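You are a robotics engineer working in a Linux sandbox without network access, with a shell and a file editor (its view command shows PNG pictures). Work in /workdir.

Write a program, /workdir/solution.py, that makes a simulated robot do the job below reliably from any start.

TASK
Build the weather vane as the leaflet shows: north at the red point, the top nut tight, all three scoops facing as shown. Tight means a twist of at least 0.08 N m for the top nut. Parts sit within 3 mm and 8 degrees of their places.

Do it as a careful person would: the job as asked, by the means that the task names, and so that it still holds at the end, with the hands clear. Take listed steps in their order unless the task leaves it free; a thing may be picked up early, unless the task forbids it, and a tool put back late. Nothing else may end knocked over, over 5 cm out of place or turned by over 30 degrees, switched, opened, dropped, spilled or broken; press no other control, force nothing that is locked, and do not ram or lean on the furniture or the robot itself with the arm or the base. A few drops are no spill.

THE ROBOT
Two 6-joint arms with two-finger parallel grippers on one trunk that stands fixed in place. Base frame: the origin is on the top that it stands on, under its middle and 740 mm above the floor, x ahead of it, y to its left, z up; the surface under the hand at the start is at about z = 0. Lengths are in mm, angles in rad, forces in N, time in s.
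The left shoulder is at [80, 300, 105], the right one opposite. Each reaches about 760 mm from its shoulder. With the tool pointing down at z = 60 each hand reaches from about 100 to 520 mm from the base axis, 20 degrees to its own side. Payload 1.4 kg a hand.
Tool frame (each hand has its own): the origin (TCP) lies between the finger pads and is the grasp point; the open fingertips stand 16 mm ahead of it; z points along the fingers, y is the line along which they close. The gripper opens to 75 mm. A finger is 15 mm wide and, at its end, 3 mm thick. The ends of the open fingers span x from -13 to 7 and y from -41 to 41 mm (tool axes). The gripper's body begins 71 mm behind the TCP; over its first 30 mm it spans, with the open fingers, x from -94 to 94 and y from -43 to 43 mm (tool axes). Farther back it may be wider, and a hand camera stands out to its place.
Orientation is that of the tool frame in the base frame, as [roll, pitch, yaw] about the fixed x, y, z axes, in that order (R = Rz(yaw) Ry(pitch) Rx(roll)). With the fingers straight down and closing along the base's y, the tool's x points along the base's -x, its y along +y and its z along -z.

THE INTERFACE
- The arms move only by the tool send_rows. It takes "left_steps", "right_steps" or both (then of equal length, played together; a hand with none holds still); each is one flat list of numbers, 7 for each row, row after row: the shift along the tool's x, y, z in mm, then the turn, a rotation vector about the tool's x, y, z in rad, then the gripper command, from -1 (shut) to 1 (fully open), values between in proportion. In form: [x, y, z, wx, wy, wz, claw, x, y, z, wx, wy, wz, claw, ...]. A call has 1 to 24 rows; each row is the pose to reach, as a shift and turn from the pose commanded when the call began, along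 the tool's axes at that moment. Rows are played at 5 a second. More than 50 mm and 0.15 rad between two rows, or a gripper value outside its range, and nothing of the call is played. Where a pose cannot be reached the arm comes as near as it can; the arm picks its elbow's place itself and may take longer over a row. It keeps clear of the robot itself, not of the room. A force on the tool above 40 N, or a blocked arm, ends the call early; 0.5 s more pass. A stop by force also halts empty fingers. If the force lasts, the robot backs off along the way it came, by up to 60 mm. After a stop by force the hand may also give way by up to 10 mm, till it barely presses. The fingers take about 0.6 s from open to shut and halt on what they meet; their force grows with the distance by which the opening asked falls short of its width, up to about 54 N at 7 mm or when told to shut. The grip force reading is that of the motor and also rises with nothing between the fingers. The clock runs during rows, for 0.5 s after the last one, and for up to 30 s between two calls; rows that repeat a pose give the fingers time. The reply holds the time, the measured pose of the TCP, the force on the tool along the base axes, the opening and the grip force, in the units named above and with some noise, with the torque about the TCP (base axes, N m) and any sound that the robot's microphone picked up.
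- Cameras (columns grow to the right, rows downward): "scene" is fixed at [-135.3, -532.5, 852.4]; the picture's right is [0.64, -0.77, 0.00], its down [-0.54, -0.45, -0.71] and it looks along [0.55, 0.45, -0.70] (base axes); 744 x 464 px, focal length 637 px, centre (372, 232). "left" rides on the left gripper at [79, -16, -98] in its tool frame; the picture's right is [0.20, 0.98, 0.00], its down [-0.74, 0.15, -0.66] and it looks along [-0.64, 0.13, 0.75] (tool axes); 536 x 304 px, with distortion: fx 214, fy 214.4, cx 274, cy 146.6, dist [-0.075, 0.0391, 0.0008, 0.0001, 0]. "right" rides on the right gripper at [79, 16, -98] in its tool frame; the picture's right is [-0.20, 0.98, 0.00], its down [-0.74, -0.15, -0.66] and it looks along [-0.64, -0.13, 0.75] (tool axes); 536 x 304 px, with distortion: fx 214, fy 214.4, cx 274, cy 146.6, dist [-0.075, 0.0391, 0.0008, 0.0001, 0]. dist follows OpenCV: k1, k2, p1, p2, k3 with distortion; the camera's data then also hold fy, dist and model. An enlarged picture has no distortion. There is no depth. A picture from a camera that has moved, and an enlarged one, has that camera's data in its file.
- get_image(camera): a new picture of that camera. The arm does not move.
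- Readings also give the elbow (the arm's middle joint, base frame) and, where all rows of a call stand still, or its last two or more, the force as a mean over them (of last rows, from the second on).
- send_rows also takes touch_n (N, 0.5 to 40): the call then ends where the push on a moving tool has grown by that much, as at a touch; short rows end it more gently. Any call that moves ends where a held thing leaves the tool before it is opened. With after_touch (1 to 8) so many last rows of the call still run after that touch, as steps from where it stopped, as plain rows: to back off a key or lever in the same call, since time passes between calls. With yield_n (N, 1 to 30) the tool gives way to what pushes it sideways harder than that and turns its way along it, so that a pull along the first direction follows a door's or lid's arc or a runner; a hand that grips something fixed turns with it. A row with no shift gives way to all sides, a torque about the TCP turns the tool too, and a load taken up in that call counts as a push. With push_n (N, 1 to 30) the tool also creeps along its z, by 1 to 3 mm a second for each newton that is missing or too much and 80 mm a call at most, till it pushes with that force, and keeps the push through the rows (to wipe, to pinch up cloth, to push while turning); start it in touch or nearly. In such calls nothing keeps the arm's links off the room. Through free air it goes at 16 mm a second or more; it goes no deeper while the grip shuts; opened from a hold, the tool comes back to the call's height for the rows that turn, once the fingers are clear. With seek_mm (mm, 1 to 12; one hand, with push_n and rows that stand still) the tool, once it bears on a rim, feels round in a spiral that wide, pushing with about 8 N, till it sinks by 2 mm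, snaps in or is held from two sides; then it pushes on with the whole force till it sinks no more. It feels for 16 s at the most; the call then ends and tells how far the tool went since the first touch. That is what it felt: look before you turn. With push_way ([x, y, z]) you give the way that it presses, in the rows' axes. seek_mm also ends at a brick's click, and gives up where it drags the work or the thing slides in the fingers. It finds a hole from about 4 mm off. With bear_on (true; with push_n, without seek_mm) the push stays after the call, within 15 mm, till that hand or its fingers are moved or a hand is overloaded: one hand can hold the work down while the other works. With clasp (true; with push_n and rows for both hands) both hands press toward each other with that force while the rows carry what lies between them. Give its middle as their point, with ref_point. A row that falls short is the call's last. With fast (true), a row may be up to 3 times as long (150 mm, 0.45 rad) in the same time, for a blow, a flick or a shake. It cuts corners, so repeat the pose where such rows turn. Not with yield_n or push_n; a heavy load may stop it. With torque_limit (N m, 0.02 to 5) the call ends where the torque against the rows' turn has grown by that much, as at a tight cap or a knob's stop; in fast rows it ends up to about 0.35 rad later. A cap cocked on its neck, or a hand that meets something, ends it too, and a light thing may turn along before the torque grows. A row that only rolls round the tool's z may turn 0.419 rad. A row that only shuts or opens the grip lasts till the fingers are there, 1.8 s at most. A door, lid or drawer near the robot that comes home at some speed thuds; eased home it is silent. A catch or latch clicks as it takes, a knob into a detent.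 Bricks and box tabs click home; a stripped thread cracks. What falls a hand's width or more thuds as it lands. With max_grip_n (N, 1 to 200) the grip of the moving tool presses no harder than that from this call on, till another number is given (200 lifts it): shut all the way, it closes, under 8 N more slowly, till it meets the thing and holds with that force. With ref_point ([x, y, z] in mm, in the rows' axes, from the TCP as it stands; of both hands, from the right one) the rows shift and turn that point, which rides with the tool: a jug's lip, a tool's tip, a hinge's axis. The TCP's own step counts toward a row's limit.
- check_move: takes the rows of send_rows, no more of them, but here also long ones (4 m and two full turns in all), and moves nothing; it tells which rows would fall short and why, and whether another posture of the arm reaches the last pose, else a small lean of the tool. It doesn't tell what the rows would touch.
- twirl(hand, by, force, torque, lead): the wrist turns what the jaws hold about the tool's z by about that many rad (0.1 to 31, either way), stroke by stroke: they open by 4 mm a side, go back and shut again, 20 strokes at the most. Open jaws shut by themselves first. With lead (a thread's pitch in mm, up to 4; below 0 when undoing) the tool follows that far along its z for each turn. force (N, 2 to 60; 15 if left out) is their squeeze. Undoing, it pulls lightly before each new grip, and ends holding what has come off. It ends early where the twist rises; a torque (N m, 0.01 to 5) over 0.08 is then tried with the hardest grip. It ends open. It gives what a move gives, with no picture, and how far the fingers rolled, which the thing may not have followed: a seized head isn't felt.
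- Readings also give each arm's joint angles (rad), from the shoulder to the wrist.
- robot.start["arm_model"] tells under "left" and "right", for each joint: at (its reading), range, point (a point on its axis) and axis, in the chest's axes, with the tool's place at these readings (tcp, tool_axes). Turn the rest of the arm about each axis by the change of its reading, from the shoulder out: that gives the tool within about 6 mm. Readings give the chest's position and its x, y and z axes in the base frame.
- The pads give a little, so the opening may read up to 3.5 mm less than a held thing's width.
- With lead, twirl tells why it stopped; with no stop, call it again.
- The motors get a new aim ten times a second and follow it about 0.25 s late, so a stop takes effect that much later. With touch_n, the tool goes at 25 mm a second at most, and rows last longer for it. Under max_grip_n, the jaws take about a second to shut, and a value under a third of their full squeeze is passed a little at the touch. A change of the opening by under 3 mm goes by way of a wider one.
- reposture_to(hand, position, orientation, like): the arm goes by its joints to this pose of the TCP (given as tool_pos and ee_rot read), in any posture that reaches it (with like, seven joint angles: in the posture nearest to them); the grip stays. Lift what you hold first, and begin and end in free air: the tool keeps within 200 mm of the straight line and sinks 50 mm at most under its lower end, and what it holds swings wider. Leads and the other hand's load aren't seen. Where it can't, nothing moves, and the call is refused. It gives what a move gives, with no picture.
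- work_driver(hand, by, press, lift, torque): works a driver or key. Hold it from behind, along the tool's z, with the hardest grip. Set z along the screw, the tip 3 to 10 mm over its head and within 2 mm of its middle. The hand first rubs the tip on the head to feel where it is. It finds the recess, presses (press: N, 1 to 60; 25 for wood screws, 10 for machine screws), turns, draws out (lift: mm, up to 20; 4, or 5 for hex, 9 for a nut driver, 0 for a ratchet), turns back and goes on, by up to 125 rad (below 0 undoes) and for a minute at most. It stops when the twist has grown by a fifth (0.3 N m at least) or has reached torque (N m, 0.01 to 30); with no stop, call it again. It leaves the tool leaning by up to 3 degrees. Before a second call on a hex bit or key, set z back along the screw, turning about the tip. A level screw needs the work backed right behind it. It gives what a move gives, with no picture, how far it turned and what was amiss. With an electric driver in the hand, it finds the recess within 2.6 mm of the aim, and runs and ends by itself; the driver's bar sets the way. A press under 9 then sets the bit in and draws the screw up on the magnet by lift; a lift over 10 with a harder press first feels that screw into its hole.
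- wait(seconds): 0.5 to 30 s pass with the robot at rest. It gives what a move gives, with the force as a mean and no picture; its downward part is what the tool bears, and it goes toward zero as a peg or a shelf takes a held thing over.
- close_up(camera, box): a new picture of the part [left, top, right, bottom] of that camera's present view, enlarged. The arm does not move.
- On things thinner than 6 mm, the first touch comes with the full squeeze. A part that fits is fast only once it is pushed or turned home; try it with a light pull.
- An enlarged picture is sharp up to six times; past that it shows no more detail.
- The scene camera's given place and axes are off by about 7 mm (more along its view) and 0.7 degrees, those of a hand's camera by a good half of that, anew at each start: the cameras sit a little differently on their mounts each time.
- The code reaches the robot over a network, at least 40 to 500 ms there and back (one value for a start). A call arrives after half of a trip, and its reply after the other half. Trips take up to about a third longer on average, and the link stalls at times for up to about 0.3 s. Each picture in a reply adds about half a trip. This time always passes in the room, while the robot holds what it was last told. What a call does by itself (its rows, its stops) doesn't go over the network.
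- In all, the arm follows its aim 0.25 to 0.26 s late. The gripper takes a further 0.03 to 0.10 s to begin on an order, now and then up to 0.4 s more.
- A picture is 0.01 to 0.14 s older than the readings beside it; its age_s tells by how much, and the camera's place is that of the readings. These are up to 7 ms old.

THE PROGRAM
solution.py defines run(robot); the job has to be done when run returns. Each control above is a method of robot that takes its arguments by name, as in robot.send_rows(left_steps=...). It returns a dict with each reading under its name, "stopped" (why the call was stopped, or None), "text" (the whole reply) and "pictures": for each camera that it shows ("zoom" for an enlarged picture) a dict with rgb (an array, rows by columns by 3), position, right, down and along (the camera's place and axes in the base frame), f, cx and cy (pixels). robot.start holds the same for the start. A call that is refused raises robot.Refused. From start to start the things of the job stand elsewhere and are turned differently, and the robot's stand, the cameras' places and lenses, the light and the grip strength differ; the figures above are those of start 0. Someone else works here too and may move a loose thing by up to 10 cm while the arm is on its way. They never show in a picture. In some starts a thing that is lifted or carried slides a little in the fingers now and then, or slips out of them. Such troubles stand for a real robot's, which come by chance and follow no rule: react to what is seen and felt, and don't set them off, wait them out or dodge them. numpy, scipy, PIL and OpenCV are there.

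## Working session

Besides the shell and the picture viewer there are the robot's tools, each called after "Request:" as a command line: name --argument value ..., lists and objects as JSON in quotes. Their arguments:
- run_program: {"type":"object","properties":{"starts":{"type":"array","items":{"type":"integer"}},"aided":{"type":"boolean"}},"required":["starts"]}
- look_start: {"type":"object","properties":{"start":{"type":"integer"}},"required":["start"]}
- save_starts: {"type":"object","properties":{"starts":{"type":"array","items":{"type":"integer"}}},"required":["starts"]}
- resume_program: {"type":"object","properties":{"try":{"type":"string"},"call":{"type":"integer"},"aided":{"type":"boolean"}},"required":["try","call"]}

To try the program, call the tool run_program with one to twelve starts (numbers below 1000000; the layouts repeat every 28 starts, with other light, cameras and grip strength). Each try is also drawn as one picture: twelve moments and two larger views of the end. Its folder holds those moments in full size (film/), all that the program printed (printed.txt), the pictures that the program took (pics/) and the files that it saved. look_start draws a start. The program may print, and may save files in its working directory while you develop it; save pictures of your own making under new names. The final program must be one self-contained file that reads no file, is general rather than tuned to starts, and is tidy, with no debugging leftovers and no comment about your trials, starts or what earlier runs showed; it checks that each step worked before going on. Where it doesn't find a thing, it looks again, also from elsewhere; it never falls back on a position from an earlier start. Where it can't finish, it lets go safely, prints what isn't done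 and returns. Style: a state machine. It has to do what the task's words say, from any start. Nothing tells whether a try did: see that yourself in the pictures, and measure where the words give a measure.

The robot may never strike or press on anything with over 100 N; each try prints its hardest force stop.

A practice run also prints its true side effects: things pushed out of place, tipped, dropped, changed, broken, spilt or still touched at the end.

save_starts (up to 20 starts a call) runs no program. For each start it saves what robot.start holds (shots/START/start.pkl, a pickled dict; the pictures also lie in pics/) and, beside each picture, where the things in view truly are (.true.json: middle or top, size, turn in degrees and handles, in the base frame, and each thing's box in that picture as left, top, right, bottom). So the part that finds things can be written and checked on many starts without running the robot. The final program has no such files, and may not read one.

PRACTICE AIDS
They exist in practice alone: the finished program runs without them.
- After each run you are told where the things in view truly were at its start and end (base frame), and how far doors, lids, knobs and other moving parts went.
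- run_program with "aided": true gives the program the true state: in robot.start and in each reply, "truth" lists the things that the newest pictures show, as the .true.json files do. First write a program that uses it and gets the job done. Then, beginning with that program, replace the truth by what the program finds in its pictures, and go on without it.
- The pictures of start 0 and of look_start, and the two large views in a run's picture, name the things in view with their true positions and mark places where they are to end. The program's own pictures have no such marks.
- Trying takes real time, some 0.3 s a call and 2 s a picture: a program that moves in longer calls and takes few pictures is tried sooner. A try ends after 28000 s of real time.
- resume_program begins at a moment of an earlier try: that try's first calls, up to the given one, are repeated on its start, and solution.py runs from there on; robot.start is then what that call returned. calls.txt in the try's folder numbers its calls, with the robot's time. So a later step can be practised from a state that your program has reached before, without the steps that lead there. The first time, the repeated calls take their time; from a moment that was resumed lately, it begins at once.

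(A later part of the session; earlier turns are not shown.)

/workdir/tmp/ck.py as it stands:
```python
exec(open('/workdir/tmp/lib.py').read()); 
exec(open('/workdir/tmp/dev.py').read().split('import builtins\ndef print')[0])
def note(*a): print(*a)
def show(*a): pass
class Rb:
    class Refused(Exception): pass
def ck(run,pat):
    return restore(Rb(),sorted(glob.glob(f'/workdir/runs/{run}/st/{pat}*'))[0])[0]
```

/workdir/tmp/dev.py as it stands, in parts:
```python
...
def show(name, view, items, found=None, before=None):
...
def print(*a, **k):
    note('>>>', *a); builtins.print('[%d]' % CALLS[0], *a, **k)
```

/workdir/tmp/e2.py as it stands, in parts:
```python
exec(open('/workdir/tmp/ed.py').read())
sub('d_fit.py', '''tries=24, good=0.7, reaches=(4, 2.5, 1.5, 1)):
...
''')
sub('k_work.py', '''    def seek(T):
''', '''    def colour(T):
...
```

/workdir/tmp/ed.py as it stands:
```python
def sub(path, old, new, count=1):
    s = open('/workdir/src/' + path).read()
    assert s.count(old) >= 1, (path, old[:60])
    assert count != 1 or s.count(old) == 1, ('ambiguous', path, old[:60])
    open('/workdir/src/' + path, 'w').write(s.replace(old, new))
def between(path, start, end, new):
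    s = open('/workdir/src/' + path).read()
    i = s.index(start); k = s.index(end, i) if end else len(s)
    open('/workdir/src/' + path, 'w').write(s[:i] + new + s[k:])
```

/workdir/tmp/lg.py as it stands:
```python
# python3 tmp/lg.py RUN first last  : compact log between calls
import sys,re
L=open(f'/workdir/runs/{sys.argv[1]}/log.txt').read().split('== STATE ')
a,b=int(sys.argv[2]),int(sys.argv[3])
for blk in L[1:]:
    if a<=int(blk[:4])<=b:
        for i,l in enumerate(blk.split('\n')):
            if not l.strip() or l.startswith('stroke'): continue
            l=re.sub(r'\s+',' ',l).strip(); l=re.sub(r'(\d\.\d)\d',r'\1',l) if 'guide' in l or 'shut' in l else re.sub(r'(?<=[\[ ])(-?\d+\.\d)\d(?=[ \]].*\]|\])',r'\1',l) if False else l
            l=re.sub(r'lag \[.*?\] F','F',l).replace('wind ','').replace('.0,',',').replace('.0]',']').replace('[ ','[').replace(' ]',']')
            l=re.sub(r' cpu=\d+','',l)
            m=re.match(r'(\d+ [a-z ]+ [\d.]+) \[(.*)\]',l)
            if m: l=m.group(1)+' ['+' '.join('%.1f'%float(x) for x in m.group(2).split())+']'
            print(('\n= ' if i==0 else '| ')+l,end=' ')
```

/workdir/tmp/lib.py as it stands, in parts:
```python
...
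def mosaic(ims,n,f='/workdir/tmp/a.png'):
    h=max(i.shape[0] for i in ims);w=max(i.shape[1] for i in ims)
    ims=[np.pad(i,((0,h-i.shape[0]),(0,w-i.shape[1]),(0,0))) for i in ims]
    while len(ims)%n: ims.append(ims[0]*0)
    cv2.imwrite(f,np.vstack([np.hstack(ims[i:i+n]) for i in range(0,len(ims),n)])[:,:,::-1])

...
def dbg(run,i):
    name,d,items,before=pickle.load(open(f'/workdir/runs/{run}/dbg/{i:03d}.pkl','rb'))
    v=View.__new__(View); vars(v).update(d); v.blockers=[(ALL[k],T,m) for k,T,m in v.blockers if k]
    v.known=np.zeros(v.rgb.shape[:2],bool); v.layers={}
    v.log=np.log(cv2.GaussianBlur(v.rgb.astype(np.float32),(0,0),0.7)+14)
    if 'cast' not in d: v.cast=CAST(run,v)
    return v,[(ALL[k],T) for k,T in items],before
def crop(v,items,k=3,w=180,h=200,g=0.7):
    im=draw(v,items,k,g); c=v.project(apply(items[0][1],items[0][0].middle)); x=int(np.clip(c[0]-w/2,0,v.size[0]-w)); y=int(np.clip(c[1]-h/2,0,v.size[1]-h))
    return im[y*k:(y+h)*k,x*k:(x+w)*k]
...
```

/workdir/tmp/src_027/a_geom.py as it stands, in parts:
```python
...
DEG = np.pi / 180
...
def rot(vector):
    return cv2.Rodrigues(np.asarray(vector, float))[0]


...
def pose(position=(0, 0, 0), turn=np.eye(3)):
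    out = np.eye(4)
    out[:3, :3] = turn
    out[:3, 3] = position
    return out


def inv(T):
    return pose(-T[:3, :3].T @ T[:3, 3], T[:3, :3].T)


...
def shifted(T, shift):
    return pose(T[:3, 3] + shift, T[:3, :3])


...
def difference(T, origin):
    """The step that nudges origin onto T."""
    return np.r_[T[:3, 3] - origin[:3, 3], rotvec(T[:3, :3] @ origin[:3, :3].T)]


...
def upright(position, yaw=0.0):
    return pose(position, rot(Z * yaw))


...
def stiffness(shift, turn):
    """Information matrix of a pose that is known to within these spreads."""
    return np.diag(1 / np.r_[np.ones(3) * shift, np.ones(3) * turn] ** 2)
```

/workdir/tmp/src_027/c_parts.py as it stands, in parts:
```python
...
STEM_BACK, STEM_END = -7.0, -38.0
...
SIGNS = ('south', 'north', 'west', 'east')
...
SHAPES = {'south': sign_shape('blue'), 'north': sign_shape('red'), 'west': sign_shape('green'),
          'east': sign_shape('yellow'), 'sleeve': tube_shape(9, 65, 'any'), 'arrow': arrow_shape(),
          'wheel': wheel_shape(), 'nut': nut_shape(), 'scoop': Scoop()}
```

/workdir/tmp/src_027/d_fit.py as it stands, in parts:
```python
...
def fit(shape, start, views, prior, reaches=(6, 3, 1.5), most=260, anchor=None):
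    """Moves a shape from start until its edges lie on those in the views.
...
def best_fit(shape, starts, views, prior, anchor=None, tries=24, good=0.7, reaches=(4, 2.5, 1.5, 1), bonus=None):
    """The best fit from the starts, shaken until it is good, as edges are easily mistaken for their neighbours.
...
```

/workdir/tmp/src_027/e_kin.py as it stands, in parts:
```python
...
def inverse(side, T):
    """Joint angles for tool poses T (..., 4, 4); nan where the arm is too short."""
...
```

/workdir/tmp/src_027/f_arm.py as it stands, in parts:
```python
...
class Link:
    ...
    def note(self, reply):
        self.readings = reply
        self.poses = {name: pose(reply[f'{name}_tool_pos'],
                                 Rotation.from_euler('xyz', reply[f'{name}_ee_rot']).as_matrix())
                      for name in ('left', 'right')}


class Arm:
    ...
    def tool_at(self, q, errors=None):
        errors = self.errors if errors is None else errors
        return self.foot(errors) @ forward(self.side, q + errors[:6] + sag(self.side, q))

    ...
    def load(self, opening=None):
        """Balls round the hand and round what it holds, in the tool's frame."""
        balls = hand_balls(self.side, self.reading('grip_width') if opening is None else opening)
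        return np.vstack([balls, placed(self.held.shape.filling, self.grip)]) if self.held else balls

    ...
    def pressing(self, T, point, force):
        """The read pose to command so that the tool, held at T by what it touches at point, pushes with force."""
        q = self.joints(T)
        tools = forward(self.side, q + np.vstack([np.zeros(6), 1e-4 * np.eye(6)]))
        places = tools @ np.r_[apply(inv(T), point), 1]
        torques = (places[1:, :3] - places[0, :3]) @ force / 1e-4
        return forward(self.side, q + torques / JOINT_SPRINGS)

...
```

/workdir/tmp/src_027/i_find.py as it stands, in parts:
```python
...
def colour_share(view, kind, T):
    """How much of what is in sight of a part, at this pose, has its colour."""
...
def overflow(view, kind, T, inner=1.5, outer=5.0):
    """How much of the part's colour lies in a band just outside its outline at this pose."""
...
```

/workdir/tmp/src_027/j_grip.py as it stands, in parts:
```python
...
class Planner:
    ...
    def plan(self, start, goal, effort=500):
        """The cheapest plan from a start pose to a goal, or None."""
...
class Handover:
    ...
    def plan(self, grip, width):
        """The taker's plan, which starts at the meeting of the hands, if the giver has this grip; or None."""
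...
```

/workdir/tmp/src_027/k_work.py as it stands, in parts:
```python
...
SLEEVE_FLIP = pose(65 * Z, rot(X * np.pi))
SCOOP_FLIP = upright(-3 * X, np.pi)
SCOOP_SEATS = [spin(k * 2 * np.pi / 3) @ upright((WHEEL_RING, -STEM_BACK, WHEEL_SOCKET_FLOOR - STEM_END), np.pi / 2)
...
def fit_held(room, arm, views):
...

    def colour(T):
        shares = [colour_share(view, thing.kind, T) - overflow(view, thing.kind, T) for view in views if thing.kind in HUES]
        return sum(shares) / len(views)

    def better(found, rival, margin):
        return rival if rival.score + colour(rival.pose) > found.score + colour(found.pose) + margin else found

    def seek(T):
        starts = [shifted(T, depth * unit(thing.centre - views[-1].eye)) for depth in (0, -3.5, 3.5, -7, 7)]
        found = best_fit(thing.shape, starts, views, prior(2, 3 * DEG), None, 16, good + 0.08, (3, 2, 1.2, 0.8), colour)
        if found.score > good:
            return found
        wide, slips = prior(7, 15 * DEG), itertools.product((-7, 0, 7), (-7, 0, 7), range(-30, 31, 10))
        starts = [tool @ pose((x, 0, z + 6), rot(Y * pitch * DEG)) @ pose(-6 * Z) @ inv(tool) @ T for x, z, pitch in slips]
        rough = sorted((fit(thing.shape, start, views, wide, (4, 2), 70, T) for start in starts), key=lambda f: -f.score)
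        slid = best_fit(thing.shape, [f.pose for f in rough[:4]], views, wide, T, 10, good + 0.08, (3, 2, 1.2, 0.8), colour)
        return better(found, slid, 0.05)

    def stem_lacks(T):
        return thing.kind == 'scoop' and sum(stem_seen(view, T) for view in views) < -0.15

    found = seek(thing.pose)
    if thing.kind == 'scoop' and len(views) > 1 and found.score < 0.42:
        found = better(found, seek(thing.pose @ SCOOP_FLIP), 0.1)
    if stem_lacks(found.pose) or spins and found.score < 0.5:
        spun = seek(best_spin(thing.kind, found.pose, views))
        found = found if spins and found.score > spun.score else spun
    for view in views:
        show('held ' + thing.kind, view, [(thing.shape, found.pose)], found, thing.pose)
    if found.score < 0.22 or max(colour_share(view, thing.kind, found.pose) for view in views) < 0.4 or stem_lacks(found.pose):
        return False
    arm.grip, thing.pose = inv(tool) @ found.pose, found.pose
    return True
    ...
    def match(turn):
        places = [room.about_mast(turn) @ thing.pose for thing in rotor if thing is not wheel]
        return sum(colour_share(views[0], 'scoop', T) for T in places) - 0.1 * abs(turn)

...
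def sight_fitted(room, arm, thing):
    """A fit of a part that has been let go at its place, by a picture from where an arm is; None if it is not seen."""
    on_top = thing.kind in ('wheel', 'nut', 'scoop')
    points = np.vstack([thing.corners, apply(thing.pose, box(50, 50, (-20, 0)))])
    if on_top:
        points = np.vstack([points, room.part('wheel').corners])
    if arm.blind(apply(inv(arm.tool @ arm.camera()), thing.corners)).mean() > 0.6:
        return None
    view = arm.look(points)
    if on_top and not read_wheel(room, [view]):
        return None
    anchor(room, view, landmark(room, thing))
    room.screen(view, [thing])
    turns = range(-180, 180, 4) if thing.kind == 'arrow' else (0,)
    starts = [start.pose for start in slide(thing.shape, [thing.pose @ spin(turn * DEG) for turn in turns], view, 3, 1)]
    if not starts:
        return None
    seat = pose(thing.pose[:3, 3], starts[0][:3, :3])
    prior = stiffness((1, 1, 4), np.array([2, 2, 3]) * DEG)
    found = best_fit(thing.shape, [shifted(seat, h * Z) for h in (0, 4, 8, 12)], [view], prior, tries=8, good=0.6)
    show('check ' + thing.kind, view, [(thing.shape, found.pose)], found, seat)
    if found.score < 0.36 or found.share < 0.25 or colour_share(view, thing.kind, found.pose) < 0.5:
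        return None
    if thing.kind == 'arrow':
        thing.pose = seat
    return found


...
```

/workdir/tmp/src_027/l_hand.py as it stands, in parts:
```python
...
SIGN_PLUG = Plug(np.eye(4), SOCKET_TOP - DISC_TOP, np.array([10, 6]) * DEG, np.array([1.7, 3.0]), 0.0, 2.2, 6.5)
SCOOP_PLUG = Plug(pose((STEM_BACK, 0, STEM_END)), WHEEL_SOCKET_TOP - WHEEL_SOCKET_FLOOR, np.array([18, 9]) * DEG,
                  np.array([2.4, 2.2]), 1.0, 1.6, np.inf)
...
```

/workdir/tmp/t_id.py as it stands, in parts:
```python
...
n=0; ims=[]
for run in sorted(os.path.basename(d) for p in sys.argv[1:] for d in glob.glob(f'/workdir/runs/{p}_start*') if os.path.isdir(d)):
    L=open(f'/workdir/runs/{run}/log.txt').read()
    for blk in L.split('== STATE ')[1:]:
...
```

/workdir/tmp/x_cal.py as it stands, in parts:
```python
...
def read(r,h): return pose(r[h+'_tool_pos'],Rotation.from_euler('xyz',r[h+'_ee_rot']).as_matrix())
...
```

View /workdir/tmp/a.png

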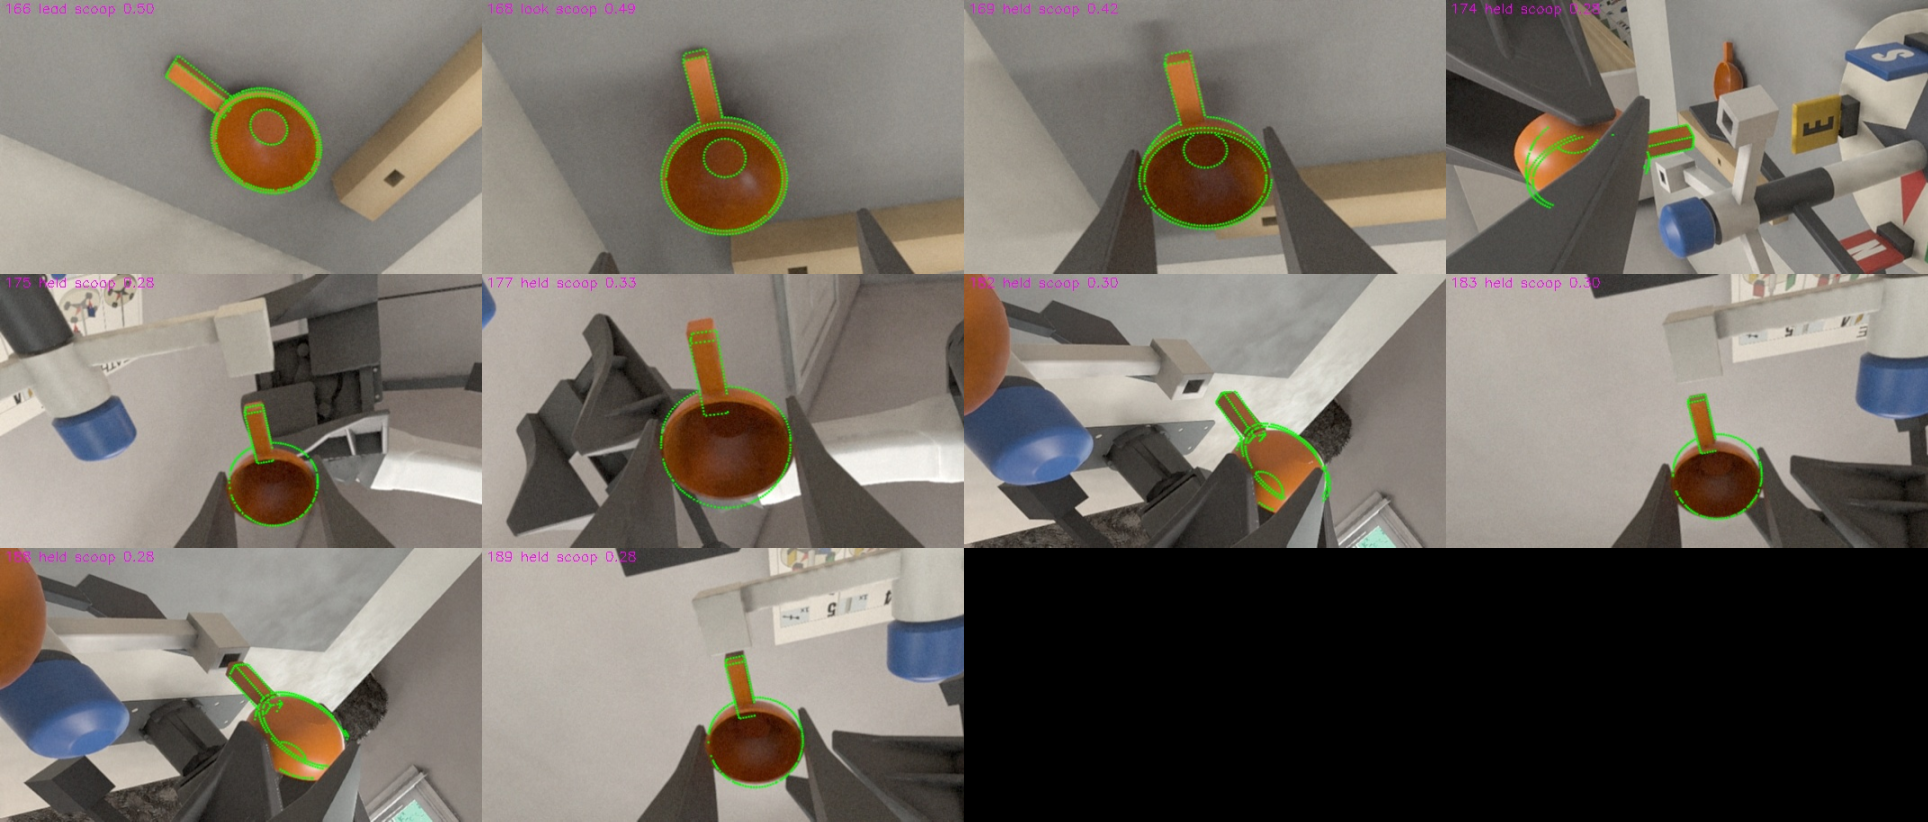

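```bash
cd /workdir && cat > tmp/t1.py <<'E'
exec(open('/workdir/tmp/ck.py').read())
run='027_start168'; sh=SHAPES['scoop']; ims=[]
for ids in ((174,175),(182,183)):
    vs=[dbg(run,i) for i in ids]; T=vs[0][2] if ids[0]==174 else vs[0][1][0][1]@pose((-14,0,0),rot(Z*np.pi)); views=[v[0] for v in vs]
    f=best_fit(sh,[T],views,stiffness(3,4*DEG),None,16,.6,(3,2,1.2,.8))
    print(f.score,[fit(sh,f.pose,[v],stiffness(.1,.1*DEG),(1,)).score for v in views],[fit(sh,f.pose,[v],stiffness(3,3*DEG),(3,2,1)).score for v in views],[(colour_share(v,'scoop',f.pose),overflow(v,'scoop',f.pose)) for v in views],difference(f.pose,T))
    F=vs[0][1][0][1]; print([(colour_share(v,'scoop',F),overflow(v,'scoop',F)) for v in views])
    ims+=[crop(v,[(sh,P)],2,220,200) for P in (T,f.pose) for v in views]
mosaic(ims,4)
E
python3 tmp/t1.py; python3 tmp/t_sd2.py 025 026 027 | grep scoop | cut -c1-900; python3 - <<'E'
import re,glob,numpy as np
S=[]
for f in glob.glob('/workdir/runs/02[567]_start*/log.txt'):
    for blk in open(f).read().split('== STATE ')[1:]:
        if re.match(r'\d+_fit_scoop',blk):
            s=re.findall(r'^(\d+) held scoop (\S+)',blk,re.M)
            if s: S.append((float(s[-1][1]),f[14:26].replace('_start','/'),s[-1][0],'Setback' in blk))
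S.sort(); print(len(S),*[f'{a} {b}/{c}{"!"*d};' for a,b,c,d in S[:34]])
E
```

```text
0.3393389516673925 [np.float64(0.3733968468852587), np.float64(0.30235476834511754)] [np.float64(0.5797590366617541), np.float64(0.36838803231963974)] [(0.49404761904761907, 0.10287393860222077), (0.5407608695652174, 0.0)] [-0.15 -2.61 -0.62 -0.04  0.02 -0.05]
[(0.8, 0.13274336283185842), (0.7853260869565217, 0.017777777777777778)]
0.45960239188023244 [np.float64(0.5753400086426919), np.float64(0.3825254020095238)] [np.float64(0.551714671079538), np.float64(0.4073764679319361)] [(1.0, 0.0), (0.6480978260869565, 0.0)] [ 3.74  0.01  0.5  -0.01  0.12  0.01]
[(0.9964664310954063, 0.0015541740674955595), (0.8192934782608695, 0.007712082262210797)]
scoop 230 two 230 median [ 0.01 -0.04 -0.03] rms [3.79 1.06 1.04] 115/207 [-4 -1  0] 115/213 [-5 -1  0] 121/209 [ 1 -1 -4]! 124/208 [ 1 -1 -4] 164/178 [-13  -1  -1]! 164/184 [-14   0  -1]! 164/192 [-14   1  -2]! 164/198 [-18  -1  -1]! 164/206 [-15   1  -1]! 164/220 [-16  -1  -1]! 164/226 [-16  -1  -1]! 164/234 [-16  -4  -3]! 164/240 [-16  -2  -2]! 164/248 [-16  -2  -1]! 164/254 [-16  -2   0]! 168/174 [12  0 -2]! 168/182 [-10  -1  -2] 168/188 [-9 -1  0] 168/257 [ 1 -1 -4]
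120 0.25 026/164/185!; 0.27 025/121/210!; 0.28 026/164/199!; 0.28 027/168/175!; 0.28 027/168/189; 0.3 026/164/227!; 0.3 026/164/241!; 0.31 025/124/209; 0.31 026/155/204; 0.31 026/164/213!; 0.33 025/121/224; 0.33 026/162/205!; 0.33 026/164/294; 0.34 027/170/221; 0.35 026/141/178!; 0.36 026/166/183; 0.36 027/180/265; 0.37 025/121/301; 0.37 025/122/198; 0.37 026/161/169!; 0.37 026/164/255!; 0.38 025/124/166; 0.38 025/124/186; 0.38 027/185/272; 0.39 025/126/196!; 0.4 026/141/192; 0.4 026/164/157; 0.4 026/164/273; 0.4 027/168/258; 0.4 027/170/180; 0.4 027/178/162; 0.4 027/178/183; 0.41 025/122/178; 0.41 025/123/172;
```

View /workdir/tmp/a.png

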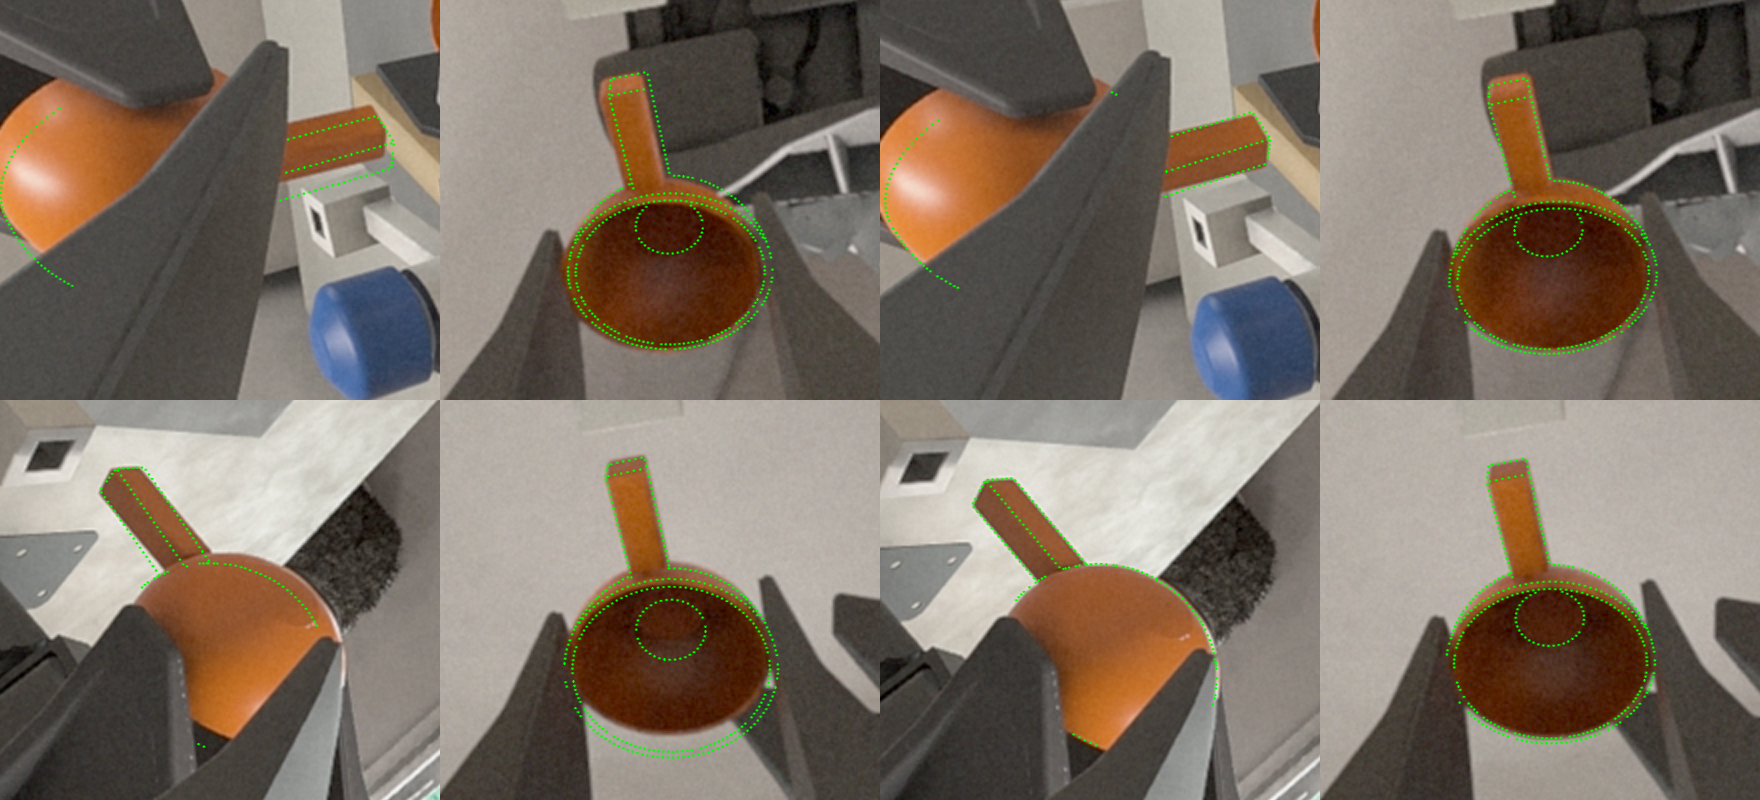

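```bash
cd /workdir && cat > tmp/e3.py <<'E'
exec(open('/workdir/tmp/ed.py').read())
between('k_work.py','''    def colour(T):
        shares = ''','''    def seek(T):''','''    def colour(T):
        return np.mean([(colour_share(view, thing.kind, T) if thing.kind in SIGNS else 0) - overflow(view, thing.kind, T)
                        for view in views])

    def better(found, rival, margin):
        return rival if rival.score + colour(rival.pose) > found.score + colour(found.pose) + margin else found

''')
sub('k_work.py','''    if thing.kind == 'scoop' and len(views) > 1 and found.score < 0.42:
        found = better(found, seek(thing.pose @ SCOOP_FLIP), 0.1)
''','''    if thing.kind == 'scoop' and len(views) > 1 and found.score < 0.36:
        flipped = seek(thing.pose @ SCOOP_FLIP)
        found = flipped if flipped.score > max(found.score + 0.08, 0.36) else found
''')
sub('k_work.py','SCOOP_FLIP = upright(-3 * X, np.pi)','SCOOP_FLIP = upright(2 * STEM_BACK * X, np.pi)')
sub('k_work.py','''    show('check ' + thing.kind, view''','''    if thing.kind == 'scoop':
        flipped = best_fit(thing.shape, [shifted(seat @ SCOOP_FLIP, h * Z) for h in (0, 6)], [view], prior, tries=4, good=0.6)
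        note('flipped', round(flipped.score, 2), round(found.score, 2))
        found = flipped if flipped.score > found.score + 0.12 else found
    show('check ' + thing.kind, view''')
E
python3 tmp/e3.py; python3 tmp/lg.py 027_start185 141 205 | grep "fit_" | sed 's/ | /\n   /g' | grep -v "anchor" | cut -c1-130 | head -70
```

```text
= 0141_fit_north t=299
   truth 143 north sign [334, 152, 76] 91.0 3
   065 held north 0.51 [-0.0 0.1 -0.2 -2.9 0.2 -0.4]
   066 held north 0.51 [-0.0 0.1 -0.2 -2.9 0.2 -0.4]
   truth 146 north sign [333, 151, 70] 91.0 1
   069 held north 0.48 [-0.4 -0.4 -0.0 -0.3 0.2 -0.5]
   070 held north 0.48 [-0.4 -0.4 -0.0 -0.3 0.2 -0.5]
   [148 t312] guide [15.6 0.] h=16.1 F [-2.8 0.6 -1.1] w 4.4 30.3 [-2.4 -3.0 16.0 -5.8 9.6 -0]
   [149 t318] guide [6.6 -3.] h=1.6 F [4.4 -0.7 0] w 4.4 30.2 [6.8 3.7 1.6 0.8 -0.8 0]
   >>> Setback: the north does not go in. 
= 0153_fit_north t=325
   074 held north 0.50 [-0.5 -0.3 0.0 -1.8 0.1 -0.1]
   075 held north 0.50 [-0.5 -0.3 0.0 -1.8 0.1 -0.1]
   078 held north 0.49 [-0.1 0.4 0.3 -0.6 0.2 -0.6]
   079 held north 0.49 [-0.1 0.4 0.3 -0.6 0.2 -0.6]
   [160 t336] guide [15.6 0.] h=15.8 F [-0.8 0.9 -0.6] w 4.4 30.1 [-2.5 2.9 15.8 5.8 9.9 -0]
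   [161 t341] guide [6.6 -3.] h=2.4 F [3.2 -1.8 0.9] w 4.4 30.7 [7.0 -6.0 2.4 -0.9 -0.8 -0.2]
   >>> Setback: the north does not go in. 
= 0167_fit_north t=351
   truth 169 north sign [334, 150, 73] 91.0 1
   083 held north 0.43 [-1.0 -0.1 -0.8 0.6 0.5 0.1]
   084 held north 0.43 [-1.0 -0.1 -0.8 0.6 0.5 0.1]
   087 held north 0.45 [-0.3 -0.7 0.1 0.0 -0.1 -0.2]
   088 held north 0.45 [-0.3 -0.7 0.1 0.0 -0.1 -0.2]
   [174 t363] guide [15.6 0.] h=16.5 F [-3.2 0.7 -1.3] w 4.4 30.4 [-3.4 -2.4 16.5 -5.5 9.6 -0]
   [175 t364] guide [15.6 0.] h=15.5 F [-2.5 0.3 -0.7] w 4.4 30.6 [-2.5 -2.9 15.5 -5.5 9.8 0]
   [176 t370] guide [6.6 -3.] h=0.6 F [3.2 -0.6 0.5] w 4.4 30.2 [5.9 3.0 0.5 0.8 -0.5 -0]
   >>> Setback: the north does not go in. 
= 0180_fit_north t=376
   092 held north 0.50 [-0.4 -0.6 0.3 -2.2 -0.3 0.2]
   093 held north 0.50 [-0.4 -0.6 0.3 -2.2 -0.3 0.2]
   096 held north 0.53 [-0.0 0.6 0.1 -0.2 0.1 -0.3]
   097 held north 0.53 [-0.0 0.6 0.1 -0.2 0.1 -0.3]
   [187 t388] guide [15.6 0.] h=16.4 F [-3.2 2.1 -1.2] w 4.4 30.1 [-3.9 3.6 16.4 5.8 10.0 -0.1]
   [188 t389] guide [15.6 0.] h=15.9 F [-2.8 1.6 -0.6] w 4.4 30.2 [-2.1 2.7 15.8 5.8 10.0 -0.1]
   [189 t394] guide [6.6 -3.] h=1.3 F [4.2 -1.4 0.8] w 4.4 30.1 [6.8 -6.0 1.2 -0.7 -0.2 -0.3]
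   >>> Setback: the north does not go in. 
= 0195_fit_north t=405
   101 held north 0.46 [-0.1 1.3 -0.6 1.2 0.1 -0.2]
   102 held north 0.46 [-0.1 1.3 -0.6 1.2 0.1 -0.2]
   105 held north 0.47 [-0.8 -0.5 0.1 0.5 -0.0 -0.4]
   106 held north 0.47 [-0.8 -0.5 0.1 0.5 -0.0 -0.4]
   [202 t418] guide [15.6 0.] h=16.1 F [-2.4 0.3 -1.6] w 4.4 30.1 [-3.8 -2.3 16.1 -5.8 9.8 0.1]
   [203 t419] guide [15.6 0.] h=16.0 F [-2.7 0.6 -1] w 4.4 30.2 [-1.5 -3.2 16.0 -5.8 9.7 0.2]
   [204 t424] guide [6.6 -3.] h=1.5 F [2.9 -0.9 0.6] w 4.4 30.2 [6.1 4.1 1.5 0.6 -0.0 -0.1]
   >>> Setback: the north does not go in. 
```

```bash
cd /workdir && cat > tmp/t_cp.py <<'E'
exec(open('/workdir/tmp/ck.py').read())
import os
R=[]
for run in sorted(os.path.basename(d) for p in sys.argv[1:] for d in glob.glob(f'/workdir/runs/{p}_start*') if os.path.isdir(d)):
    L=open(f'/workdir/runs/{run}/log.txt').read()
    for blk in L.split('== STATE ')[1:]:
        m=re.match(r'(\d+)_fit_(south|north|east|west|scoop)',blk)
        if not m: continue
        g=re.findall(r'guide \[ ?(\S+) +(\S+) *\] h=(\S+) .*F \[([^\]]*)\].*\[([^\[\]]*)\] *[^\[\]]*$',blk,re.M)
        hov=[x for x in g if float(x[0])>15]; nxt=[x for x in g if float(x[0])<15]
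        if not hov or not nxt: continue
        b=ck(run,blk.split()[0]); arm=b.holder; kind=m.group(2); plug=SCOOP_PLUG if kind=='scoop' else SIGN_PLUG
        S=b.plan.seat[:3,:3]; h=np.array(hov[-1][4].split(),float); tilt=h[3:]@S; way=np.sign([tilt[1],-tilt[0]])*(abs(tilt[:2][::-1])>2)
        foot=b.plan.seat@plug.foot@pose(plug.depth*Z,rot(tilt*DEG)); T=foot@inv(arm.grip@plug.foot)
        def C(f):
            P=arm.tool_at(inverse(arm.side,arm.pressing(T,foot[:3,3],S@f)))@arm.grip@plug.foot; return (P[:3,3]-foot[:3,3])@S
        c=C(-Z); e=np.array(nxt[0][4].split(),float)[:3]@S
        R.append((kind,round(c[0]/-c[2]*way[0],2),round(c[1]/-c[2]*way[1],2),round(-c[2],1),round(C(X)[0],1),round(C(Y)[1],1),'Setback' in blk,float(nxt[0][2]),run[2]+run[-4:].replace('t','/')+'/'+m.group(1),(e[:2]*way).round(1)))
pickle.dump(R,open('tmp/cp.pkl','wb'))
for kinds in (('south','north'),('east','west'),('scoop',)):
    for lo,hi in ((-9,-.6),(-.6,-.2),(-.2,.2),(.2,.6),(.6,9)):
        s=[r for r in R if r[0] in kinds and lo<=r[1]<hi]; t=[r for r in R if r[0] in kinds and lo<=r[2]<hi]
        print(kinds,lo,hi,'x: %d/%d'%(sum(r[6] for r in s),len(s)),' y: %d/%d'%(sum(r[6] for r in t),len(t)))
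E
python3 tmp/t_cp.py 025 026; echo; python3 tmp/t_cp.py 027; python3 -c "
import pickle
for r in pickle.load(open('/workdir/tmp/cp.pkl','rb')):
    if r[6]: print(*[float(x) if hasattr(x,'dtype') and x.ndim==0 else x for x in r])"
```

```text
('south', 'north') -9 -0.6 x: 0/0  y: 5/9
('south', 'north') -0.6 -0.2 x: 7/18  y: 4/13
('south', 'north') -0.2 0.2 x: 3/19  y: 0/3
('south', 'north') 0.2 0.6 x: 3/12  y: 5/24
('south', 'north') 0.6 9 x: 7/19  y: 6/19
('east', 'west') -9 -0.6 x: 0/0  y: 0/1
('east', 'west') -0.6 -0.2 x: 1/18  y: 1/5
('east', 'west') -0.2 0.2 x: 0/6  y: 0/1
('east', 'west') 0.2 0.6 x: 0/2  y: 0/21
('east', 'west') 0.6 9 x: 1/24  y: 1/22
('scoop',) -9 -0.6 x: 2/6  y: 0/0
('scoop',) -0.6 -0.2 x: 4/24  y: 2/9
('scoop',) -0.2 0.2 x: 1/7  y: 6/47
('scoop',) 0.2 0.6 x: 7/38  y: 6/22
('scoop',) 0.6 9 x: 0/4  y: 0/1

south 0.61 0.96 3.6 7.2 7.6 True 11.1 5/112/0073 [1.5 2.8]
south 0.58 -0.29 2.0 6.3 8.3 True 4.0 5/115/0075 [-1.5 -2.4]
scoop 0.42 0.29 8.1 3.7 7.7 True 6.4 5/115/0483 [5.  6.5]
scoop -0.37 0.19 10.3 2.6 6.0 True -17.1 5/121/0519 [-1.9  7.1]
south 0.73 -0.62 2.1 6.3 8.2 True 11.8 5/122/0079 [2.8 1. ]
scoop -0.4 0.04 4.5 4.1 7.5 True 4.7 5/123/0441 [1.6 1.1]
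north -0.22 0.38 2.7 8.4 7.1 True 11.4 5/125/0105 [1.  1.1]
south 0.38 -0.23 2.1 6.0 8.7 True 11.8 5/126/0105 [0.8 0.3]
scoop 0.55 0.36 7.9 5.1 6.2 True 9.4 5/126/0521 [3.4 0.3]
scoop -0.38 0.56 3.4 8.0 5.7 True 8.4 5/126/0537 [4.7 1.1]
south 0.62 -0.83 2.8 6.6 8.0 True 11.4 6/140/0073 [3. 2.]
south -0.24 -0.69 2.4 7.4 7.5 True 3.0 6/140/0085 [4.  1.5]
south 0.63 0.95 3.5 7.0 7.7 True 11.3 6/140/0102 [2.4 4.3]
south 0.63 0.9 3.0 6.9 7.9 True 11.6 6/140/0118 [2.6 4.8]
south -0.25 0.76 2.5 7.5 7.3 True 8.9 6/140/0132 [2.6 4.9]
south 0.38 -0.38 2.7 6.5 8.6 True -3.2 6/141/0071 [ 7.7 -0.1]
south -0.27 0.94 3.4 7.8 7.7 True 10.7 6/141/0089 [2.1 4.1]
scoop 0.18 0.25 8.5 0.8 6.0 True 8.3 6/141/0494 [ 2.  -0.1]
south 0.74 -0.81 2.4 6.7 7.9 True 1.7 6/159/0083 [ 8.9 -2.5]
south -0.27 -0.7 2.0 7.7 7.4 True 4.6 6/159/0099 [9.4 2.9]
scoop 0.28 0.11 5.5 1.9 3.2 True 7.0 6/160/0535 [3.4 1.3]
north 0.01 0.34 2.7 8.0 7.2 True 11.5 6/161/0100 [ 0.2 -0.5]
scoop 0.45 0.26 9.2 3.4 6.5 True 9.4 6/161/0466 [2.1 0.7]
north -0.21 0.29 2.7 8.1 7.0 True 15.6 6/162/0102 [-0.9 -1.3]
scoop 0.24 -0.07 10.3 1.0 6.1 True 3.1 6/162/0544 [ 3.2 -1.1]
west 0.69 0.62 3.6 7.0 8.2 True 12.0 6/163/0150 [3.  4.7]
west -0.45 -0.27 2.7 7.2 8.3 True 4.2 6/163/0164 [10.4  5.9]
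scoop -0.6 0.23 6.7 5.0 6.1 True -19.0 6/164/0529 [-8.4  6.7]
scoop 0.27 -0.06 9.5 1.1 5.6 True -8.1 6/164/0548 [6.5 6.6]
scoop -0.66 -0.04 6.1 4.8 5.6 True -15.1 6/164/0580 [-7.6  0.8]
scoop -0.61 -0.33 5.4 4.3 6.1 True -8.4 6/164/0599 [-4.4 -1.9]
scoop 0.2 -0.26 6.3 0.9 5.5 True -7.5 6/164/0619 [ 6.3 -0.5]
north -0.15 0.4 3.0 8.3 7.3 True 11.4 6/166/0106 [1.1 1.4]
south 0.77 0.99 2.5 6.8 7.9 True 12.0 6/167/0083 [0.8 1.4]
north -0.29 0.44 2.7 8.3 6.9 True 11.7 6/167/0128 [1.4 0.3]
north -0.17 -0.21 2.6 8.1 7.2 True 0.8 6/167/0141 [7.1 5.6]Traceback (most recent call last):
  File "/workdir/tmp/t_cp.py", line 13, in <module>
    S=b.plan.seat[:3,:3]; h=np.array(hov[-1][4].split(),float); tilt=h[3:]@S; way=np.sign([tilt[1],-tilt[0]])*(abs(tilt[:2][::-1])>2)
                            ~~~~~~~~^^^^^^^^^^^^^^^^^^^^^^^^^^
ValueError: could not convert string to float: '-0.03,'
```

```bash
cd /workdir && sed -i "s/np.array(hov\[-1\]\[4\].split(),float)/np.array(hov[-1][4].replace(',',' ').split(),float)/; s/np.array(nxt\[0\]\[4\].split(),float)/np.array(nxt[0][4].replace(',',' ').split(),float)/; s/if not hov or not nxt: continue/if not hov or not nxt or len(hov[-1][4].split())<6 or len(nxt[0][4].split())<6: continue/" tmp/t_cp.py; python3 tmp/t_cp.py 027 | tail -0; python3 -c "
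import pickle
for r in pickle.load(open('/workdir/tmp/cp.pkl','rb')):
    if r[6]: print(*[float(x) if hasattr(x,'dtype') and x.ndim==0 else x for x in r])"; python3 tmp/lg.py 027_start163 150 243 | grep "fit_\|plan\|put_" | sed 's/ | /\n   /g' | grep -v "anchor\|held" | cut -c1-150; cat tmp/res.py
```

```text
east -0.11 0.42 5.5 6.0 4.2 True 10.1 7/163/0165 [2.1 0.2]
east -0.0 -0.0 5.4 7.1 4.9 True 10.5 7/163/0179 [-0. -0.]
east -0.0 -0.0 5.7 6.4 4.2 True 10.9 7/163/0218 [-0. -0.]
scoop -0.13 0.44 5.3 6.5 3.9 True -2.8 7/170/0483 [0.1 0.1]
north 0.03 0.34 2.7 8.3 6.8 True 11.1 7/171/0115 [0.4 1.2]
scoop -0.46 -0.14 4.1 3.5 5.0 True 8.0 7/171/0498 [ 1.3 -0.5]
scoop 0.26 0.35 7.4 4.5 6.5 True 9.5 7/171/0554 [3.3 5.7]
scoop 0.58 -0.06 3.9 2.8 6.2 True 2.5 7/174/0516 [ 5.  -0.3]
scoop 0.52 0.45 4.9 3.4 7.1 True 1.4 7/174/0536 [5.3 0.2]
scoop 0.59 0.51 4.8 4.0 7.3 True -0.4 7/174/0558 [7.3 9.4]
scoop 0.2 0.29 7.4 2.5 6.8 True 7.2 7/176/0504 [3.  6.2]
south 1.04 0.76 1.7 6.2 7.4 True 12.2 7/185/0098 [ 0.3 -0.7]
north 0.08 0.33 1.9 8.7 5.8 True 1.6 7/185/0141 [6.8 3.8]
north 0.29 0.21 1.9 8.2 6.2 True 2.4 7/185/0153 [7.1 6. ]
north 0.15 0.2 1.9 8.6 6.0 True 0.6 7/185/0167 [5.9 3.1]
north 0.3 0.2 1.9 8.3 6.3 True 1.3 7/185/0180 [6.9 6. ]
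north 0.15 0.17 1.9 8.6 6.0 True 1.5 7/185/0195 [6.1 4.2]
north 0.3 0.22 1.9 8.2 6.3 True 1.0 7/185/0208 [7.1 5.8]
north 0.17 0.14 1.9 8.6 6.0 True 2.0 7/185/0223 [6.  3.5]
north 0.31 0.23 1.9 8.2 6.2 True 2.3 7/185/0236 [6.7 6.4]
north 0.16 0.26 1.9 8.7 5.9 True 1.6 7/185/0250 [6.3 2.9]
east 0.0 -0.0 2.2 7.9 6.8 True 12.3 7/185/0341 [ 0. -0.]
scoop 0.32 -0.01 11.4 1.9 7.3 True 3.3 7/186/0514 [5.9 0.1]
= 0153_prepare_east t=321
   plan east left cost 12.6 lean 30 turn 0.0 plan 
= 0165_fit_east t=357
   truth 167 east sign [324, -110, 78] -180.0 1
   truth 170 east sign [323, -110, 70] 180.0 1
   [172 t372] guide [15.6 0.] h=16.8 F [-0.6 6.0 -0.8] w 4.5 26.9 [1.8 2.7 16.7 9.8 -5.6 -0.1]
   [173 t373] guide [15.6 0.] h=16.0 F [-0.9 2.7 -0.5] w 4.5 27.1 [2.4 2.6 16.0 9.8 -5.6 -0]
   [174 t374] guide [15.6 0.] h=15.3 F [-0.5 4.1 -0.6] w 4.5 27.1 [2.9 1.2 15.3 9.8 -5.7 -0]
   [175 t380] guide [6.6 -3.] h=10.1 F [-0.1 -3.0 5.2] w 4.5 26.9 [-0.2 -2.1 10.0 0.2 -0.7 -0.1]
   >>> Setback: the east does not go in. 
= 0179_fit_east t=388
   [186 t400] guide [15.6 0.] h=14.0 F [-0.4 -0.9 0.1] w 4.5 26.7 [-1.6 -0.4 13.9 0.3 0.2 0]
   [187 t401] guide [15.6 0.] h=14.0 F [-0.2 0.2 0.1] w 4.5 26.3 [-0.3 0.7 13.9 0.4 0.3 0.1]
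   [188 t402] guide [15.6 0.] h=14.5 F [-0.6 1.6 -1.5] w 4.5 27.0 [-0.1 0.5 14.4 0.4 0.3 0.1]
   [189 t408] guide [6.6 -3.] h=10.5 F [-0.7 -0.6 4.1] w 4.5 26.9 [-1.7 1.3 10.5 0.3 0.7 -0.1]
   >>> Setback: the east does not go in. 
= 0194_put_down_east t=415
   [198 t433] guide [0 -1] h=-1.3 F [-0.8 0.1 1] w 4.5 26.9 [3.6 -1.9 8.5 -0.7 -1.3 -0]
   [199 t434] guide [0. -0.] h=-1.5 F [-0.5 0.9 3.1] w 4.5 26.9 [3.6 -1.1 6.9 -0.5 -1. -0]
   >>> Setback: the east had to be laid down again. 
= 0205_prepare_east t=444
   plan east left cost 12.7 lean 40 turn 0.0 plan 
= 0218_fit_east t=475
   truth 220 east sign [325, -110, 81] -179.0 0
   [225 t489] guide [15.6 0.] h=15.6 F [0.2 -1.3 0.1] w 4.2 31.4 [0.5 0.2 15.6 0.0 0.3 0.2]
   [226 t495] guide [6.6 -3.] h=10.9 F [-0.4 2.0 4] w 4.2 31.6 [-0.8 1.2 10.9 0.1 0.4 -0.1]
   >>> Setback: the east does not go in. 
= 0232_put_down_east t=508
   [236 t527] guide [0 -1] h=-1.1 F [-3.4 0.0 0.5] w 4.2 31.3 [3.8 -0.8 1.6 -0.1 -0.7 -0.3]
   [237 t529] guide [0. -0.] h=-0.9 F [1.3 -0.1 1.1] w 4.2 31.3 [3.3 -1.1 1.5 -0.0 -0.6 -0.2]
   >>> Setback: the east had to be laid down again. 

def run(robot):
    robot = Counting(robot)
    builder, state = restore(robot, RESUME)
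    for arm in builder.room.arms:
        if not arm.cast.any():
            view = View(robot.get_image(camera=arm.name)['pictures'][arm.name])
            palm = view.log[int(view.centre[1] + 1.3 * PALM * view.f):-8, view.size[0] // 3:-view.size[0] // 3]
            arm.cast = np.median(palm[..., ::2] - palm[..., 1:2], (0, 1))
    builder.setbacks.clear(); builder.MOST_STATES = STATES
    builder.run(state)
    note('END', SPENT, time.process_time())Exception ignored on flushing sys.stdout:
BrokenPipeError: [Errno 32] Broken pipe
```

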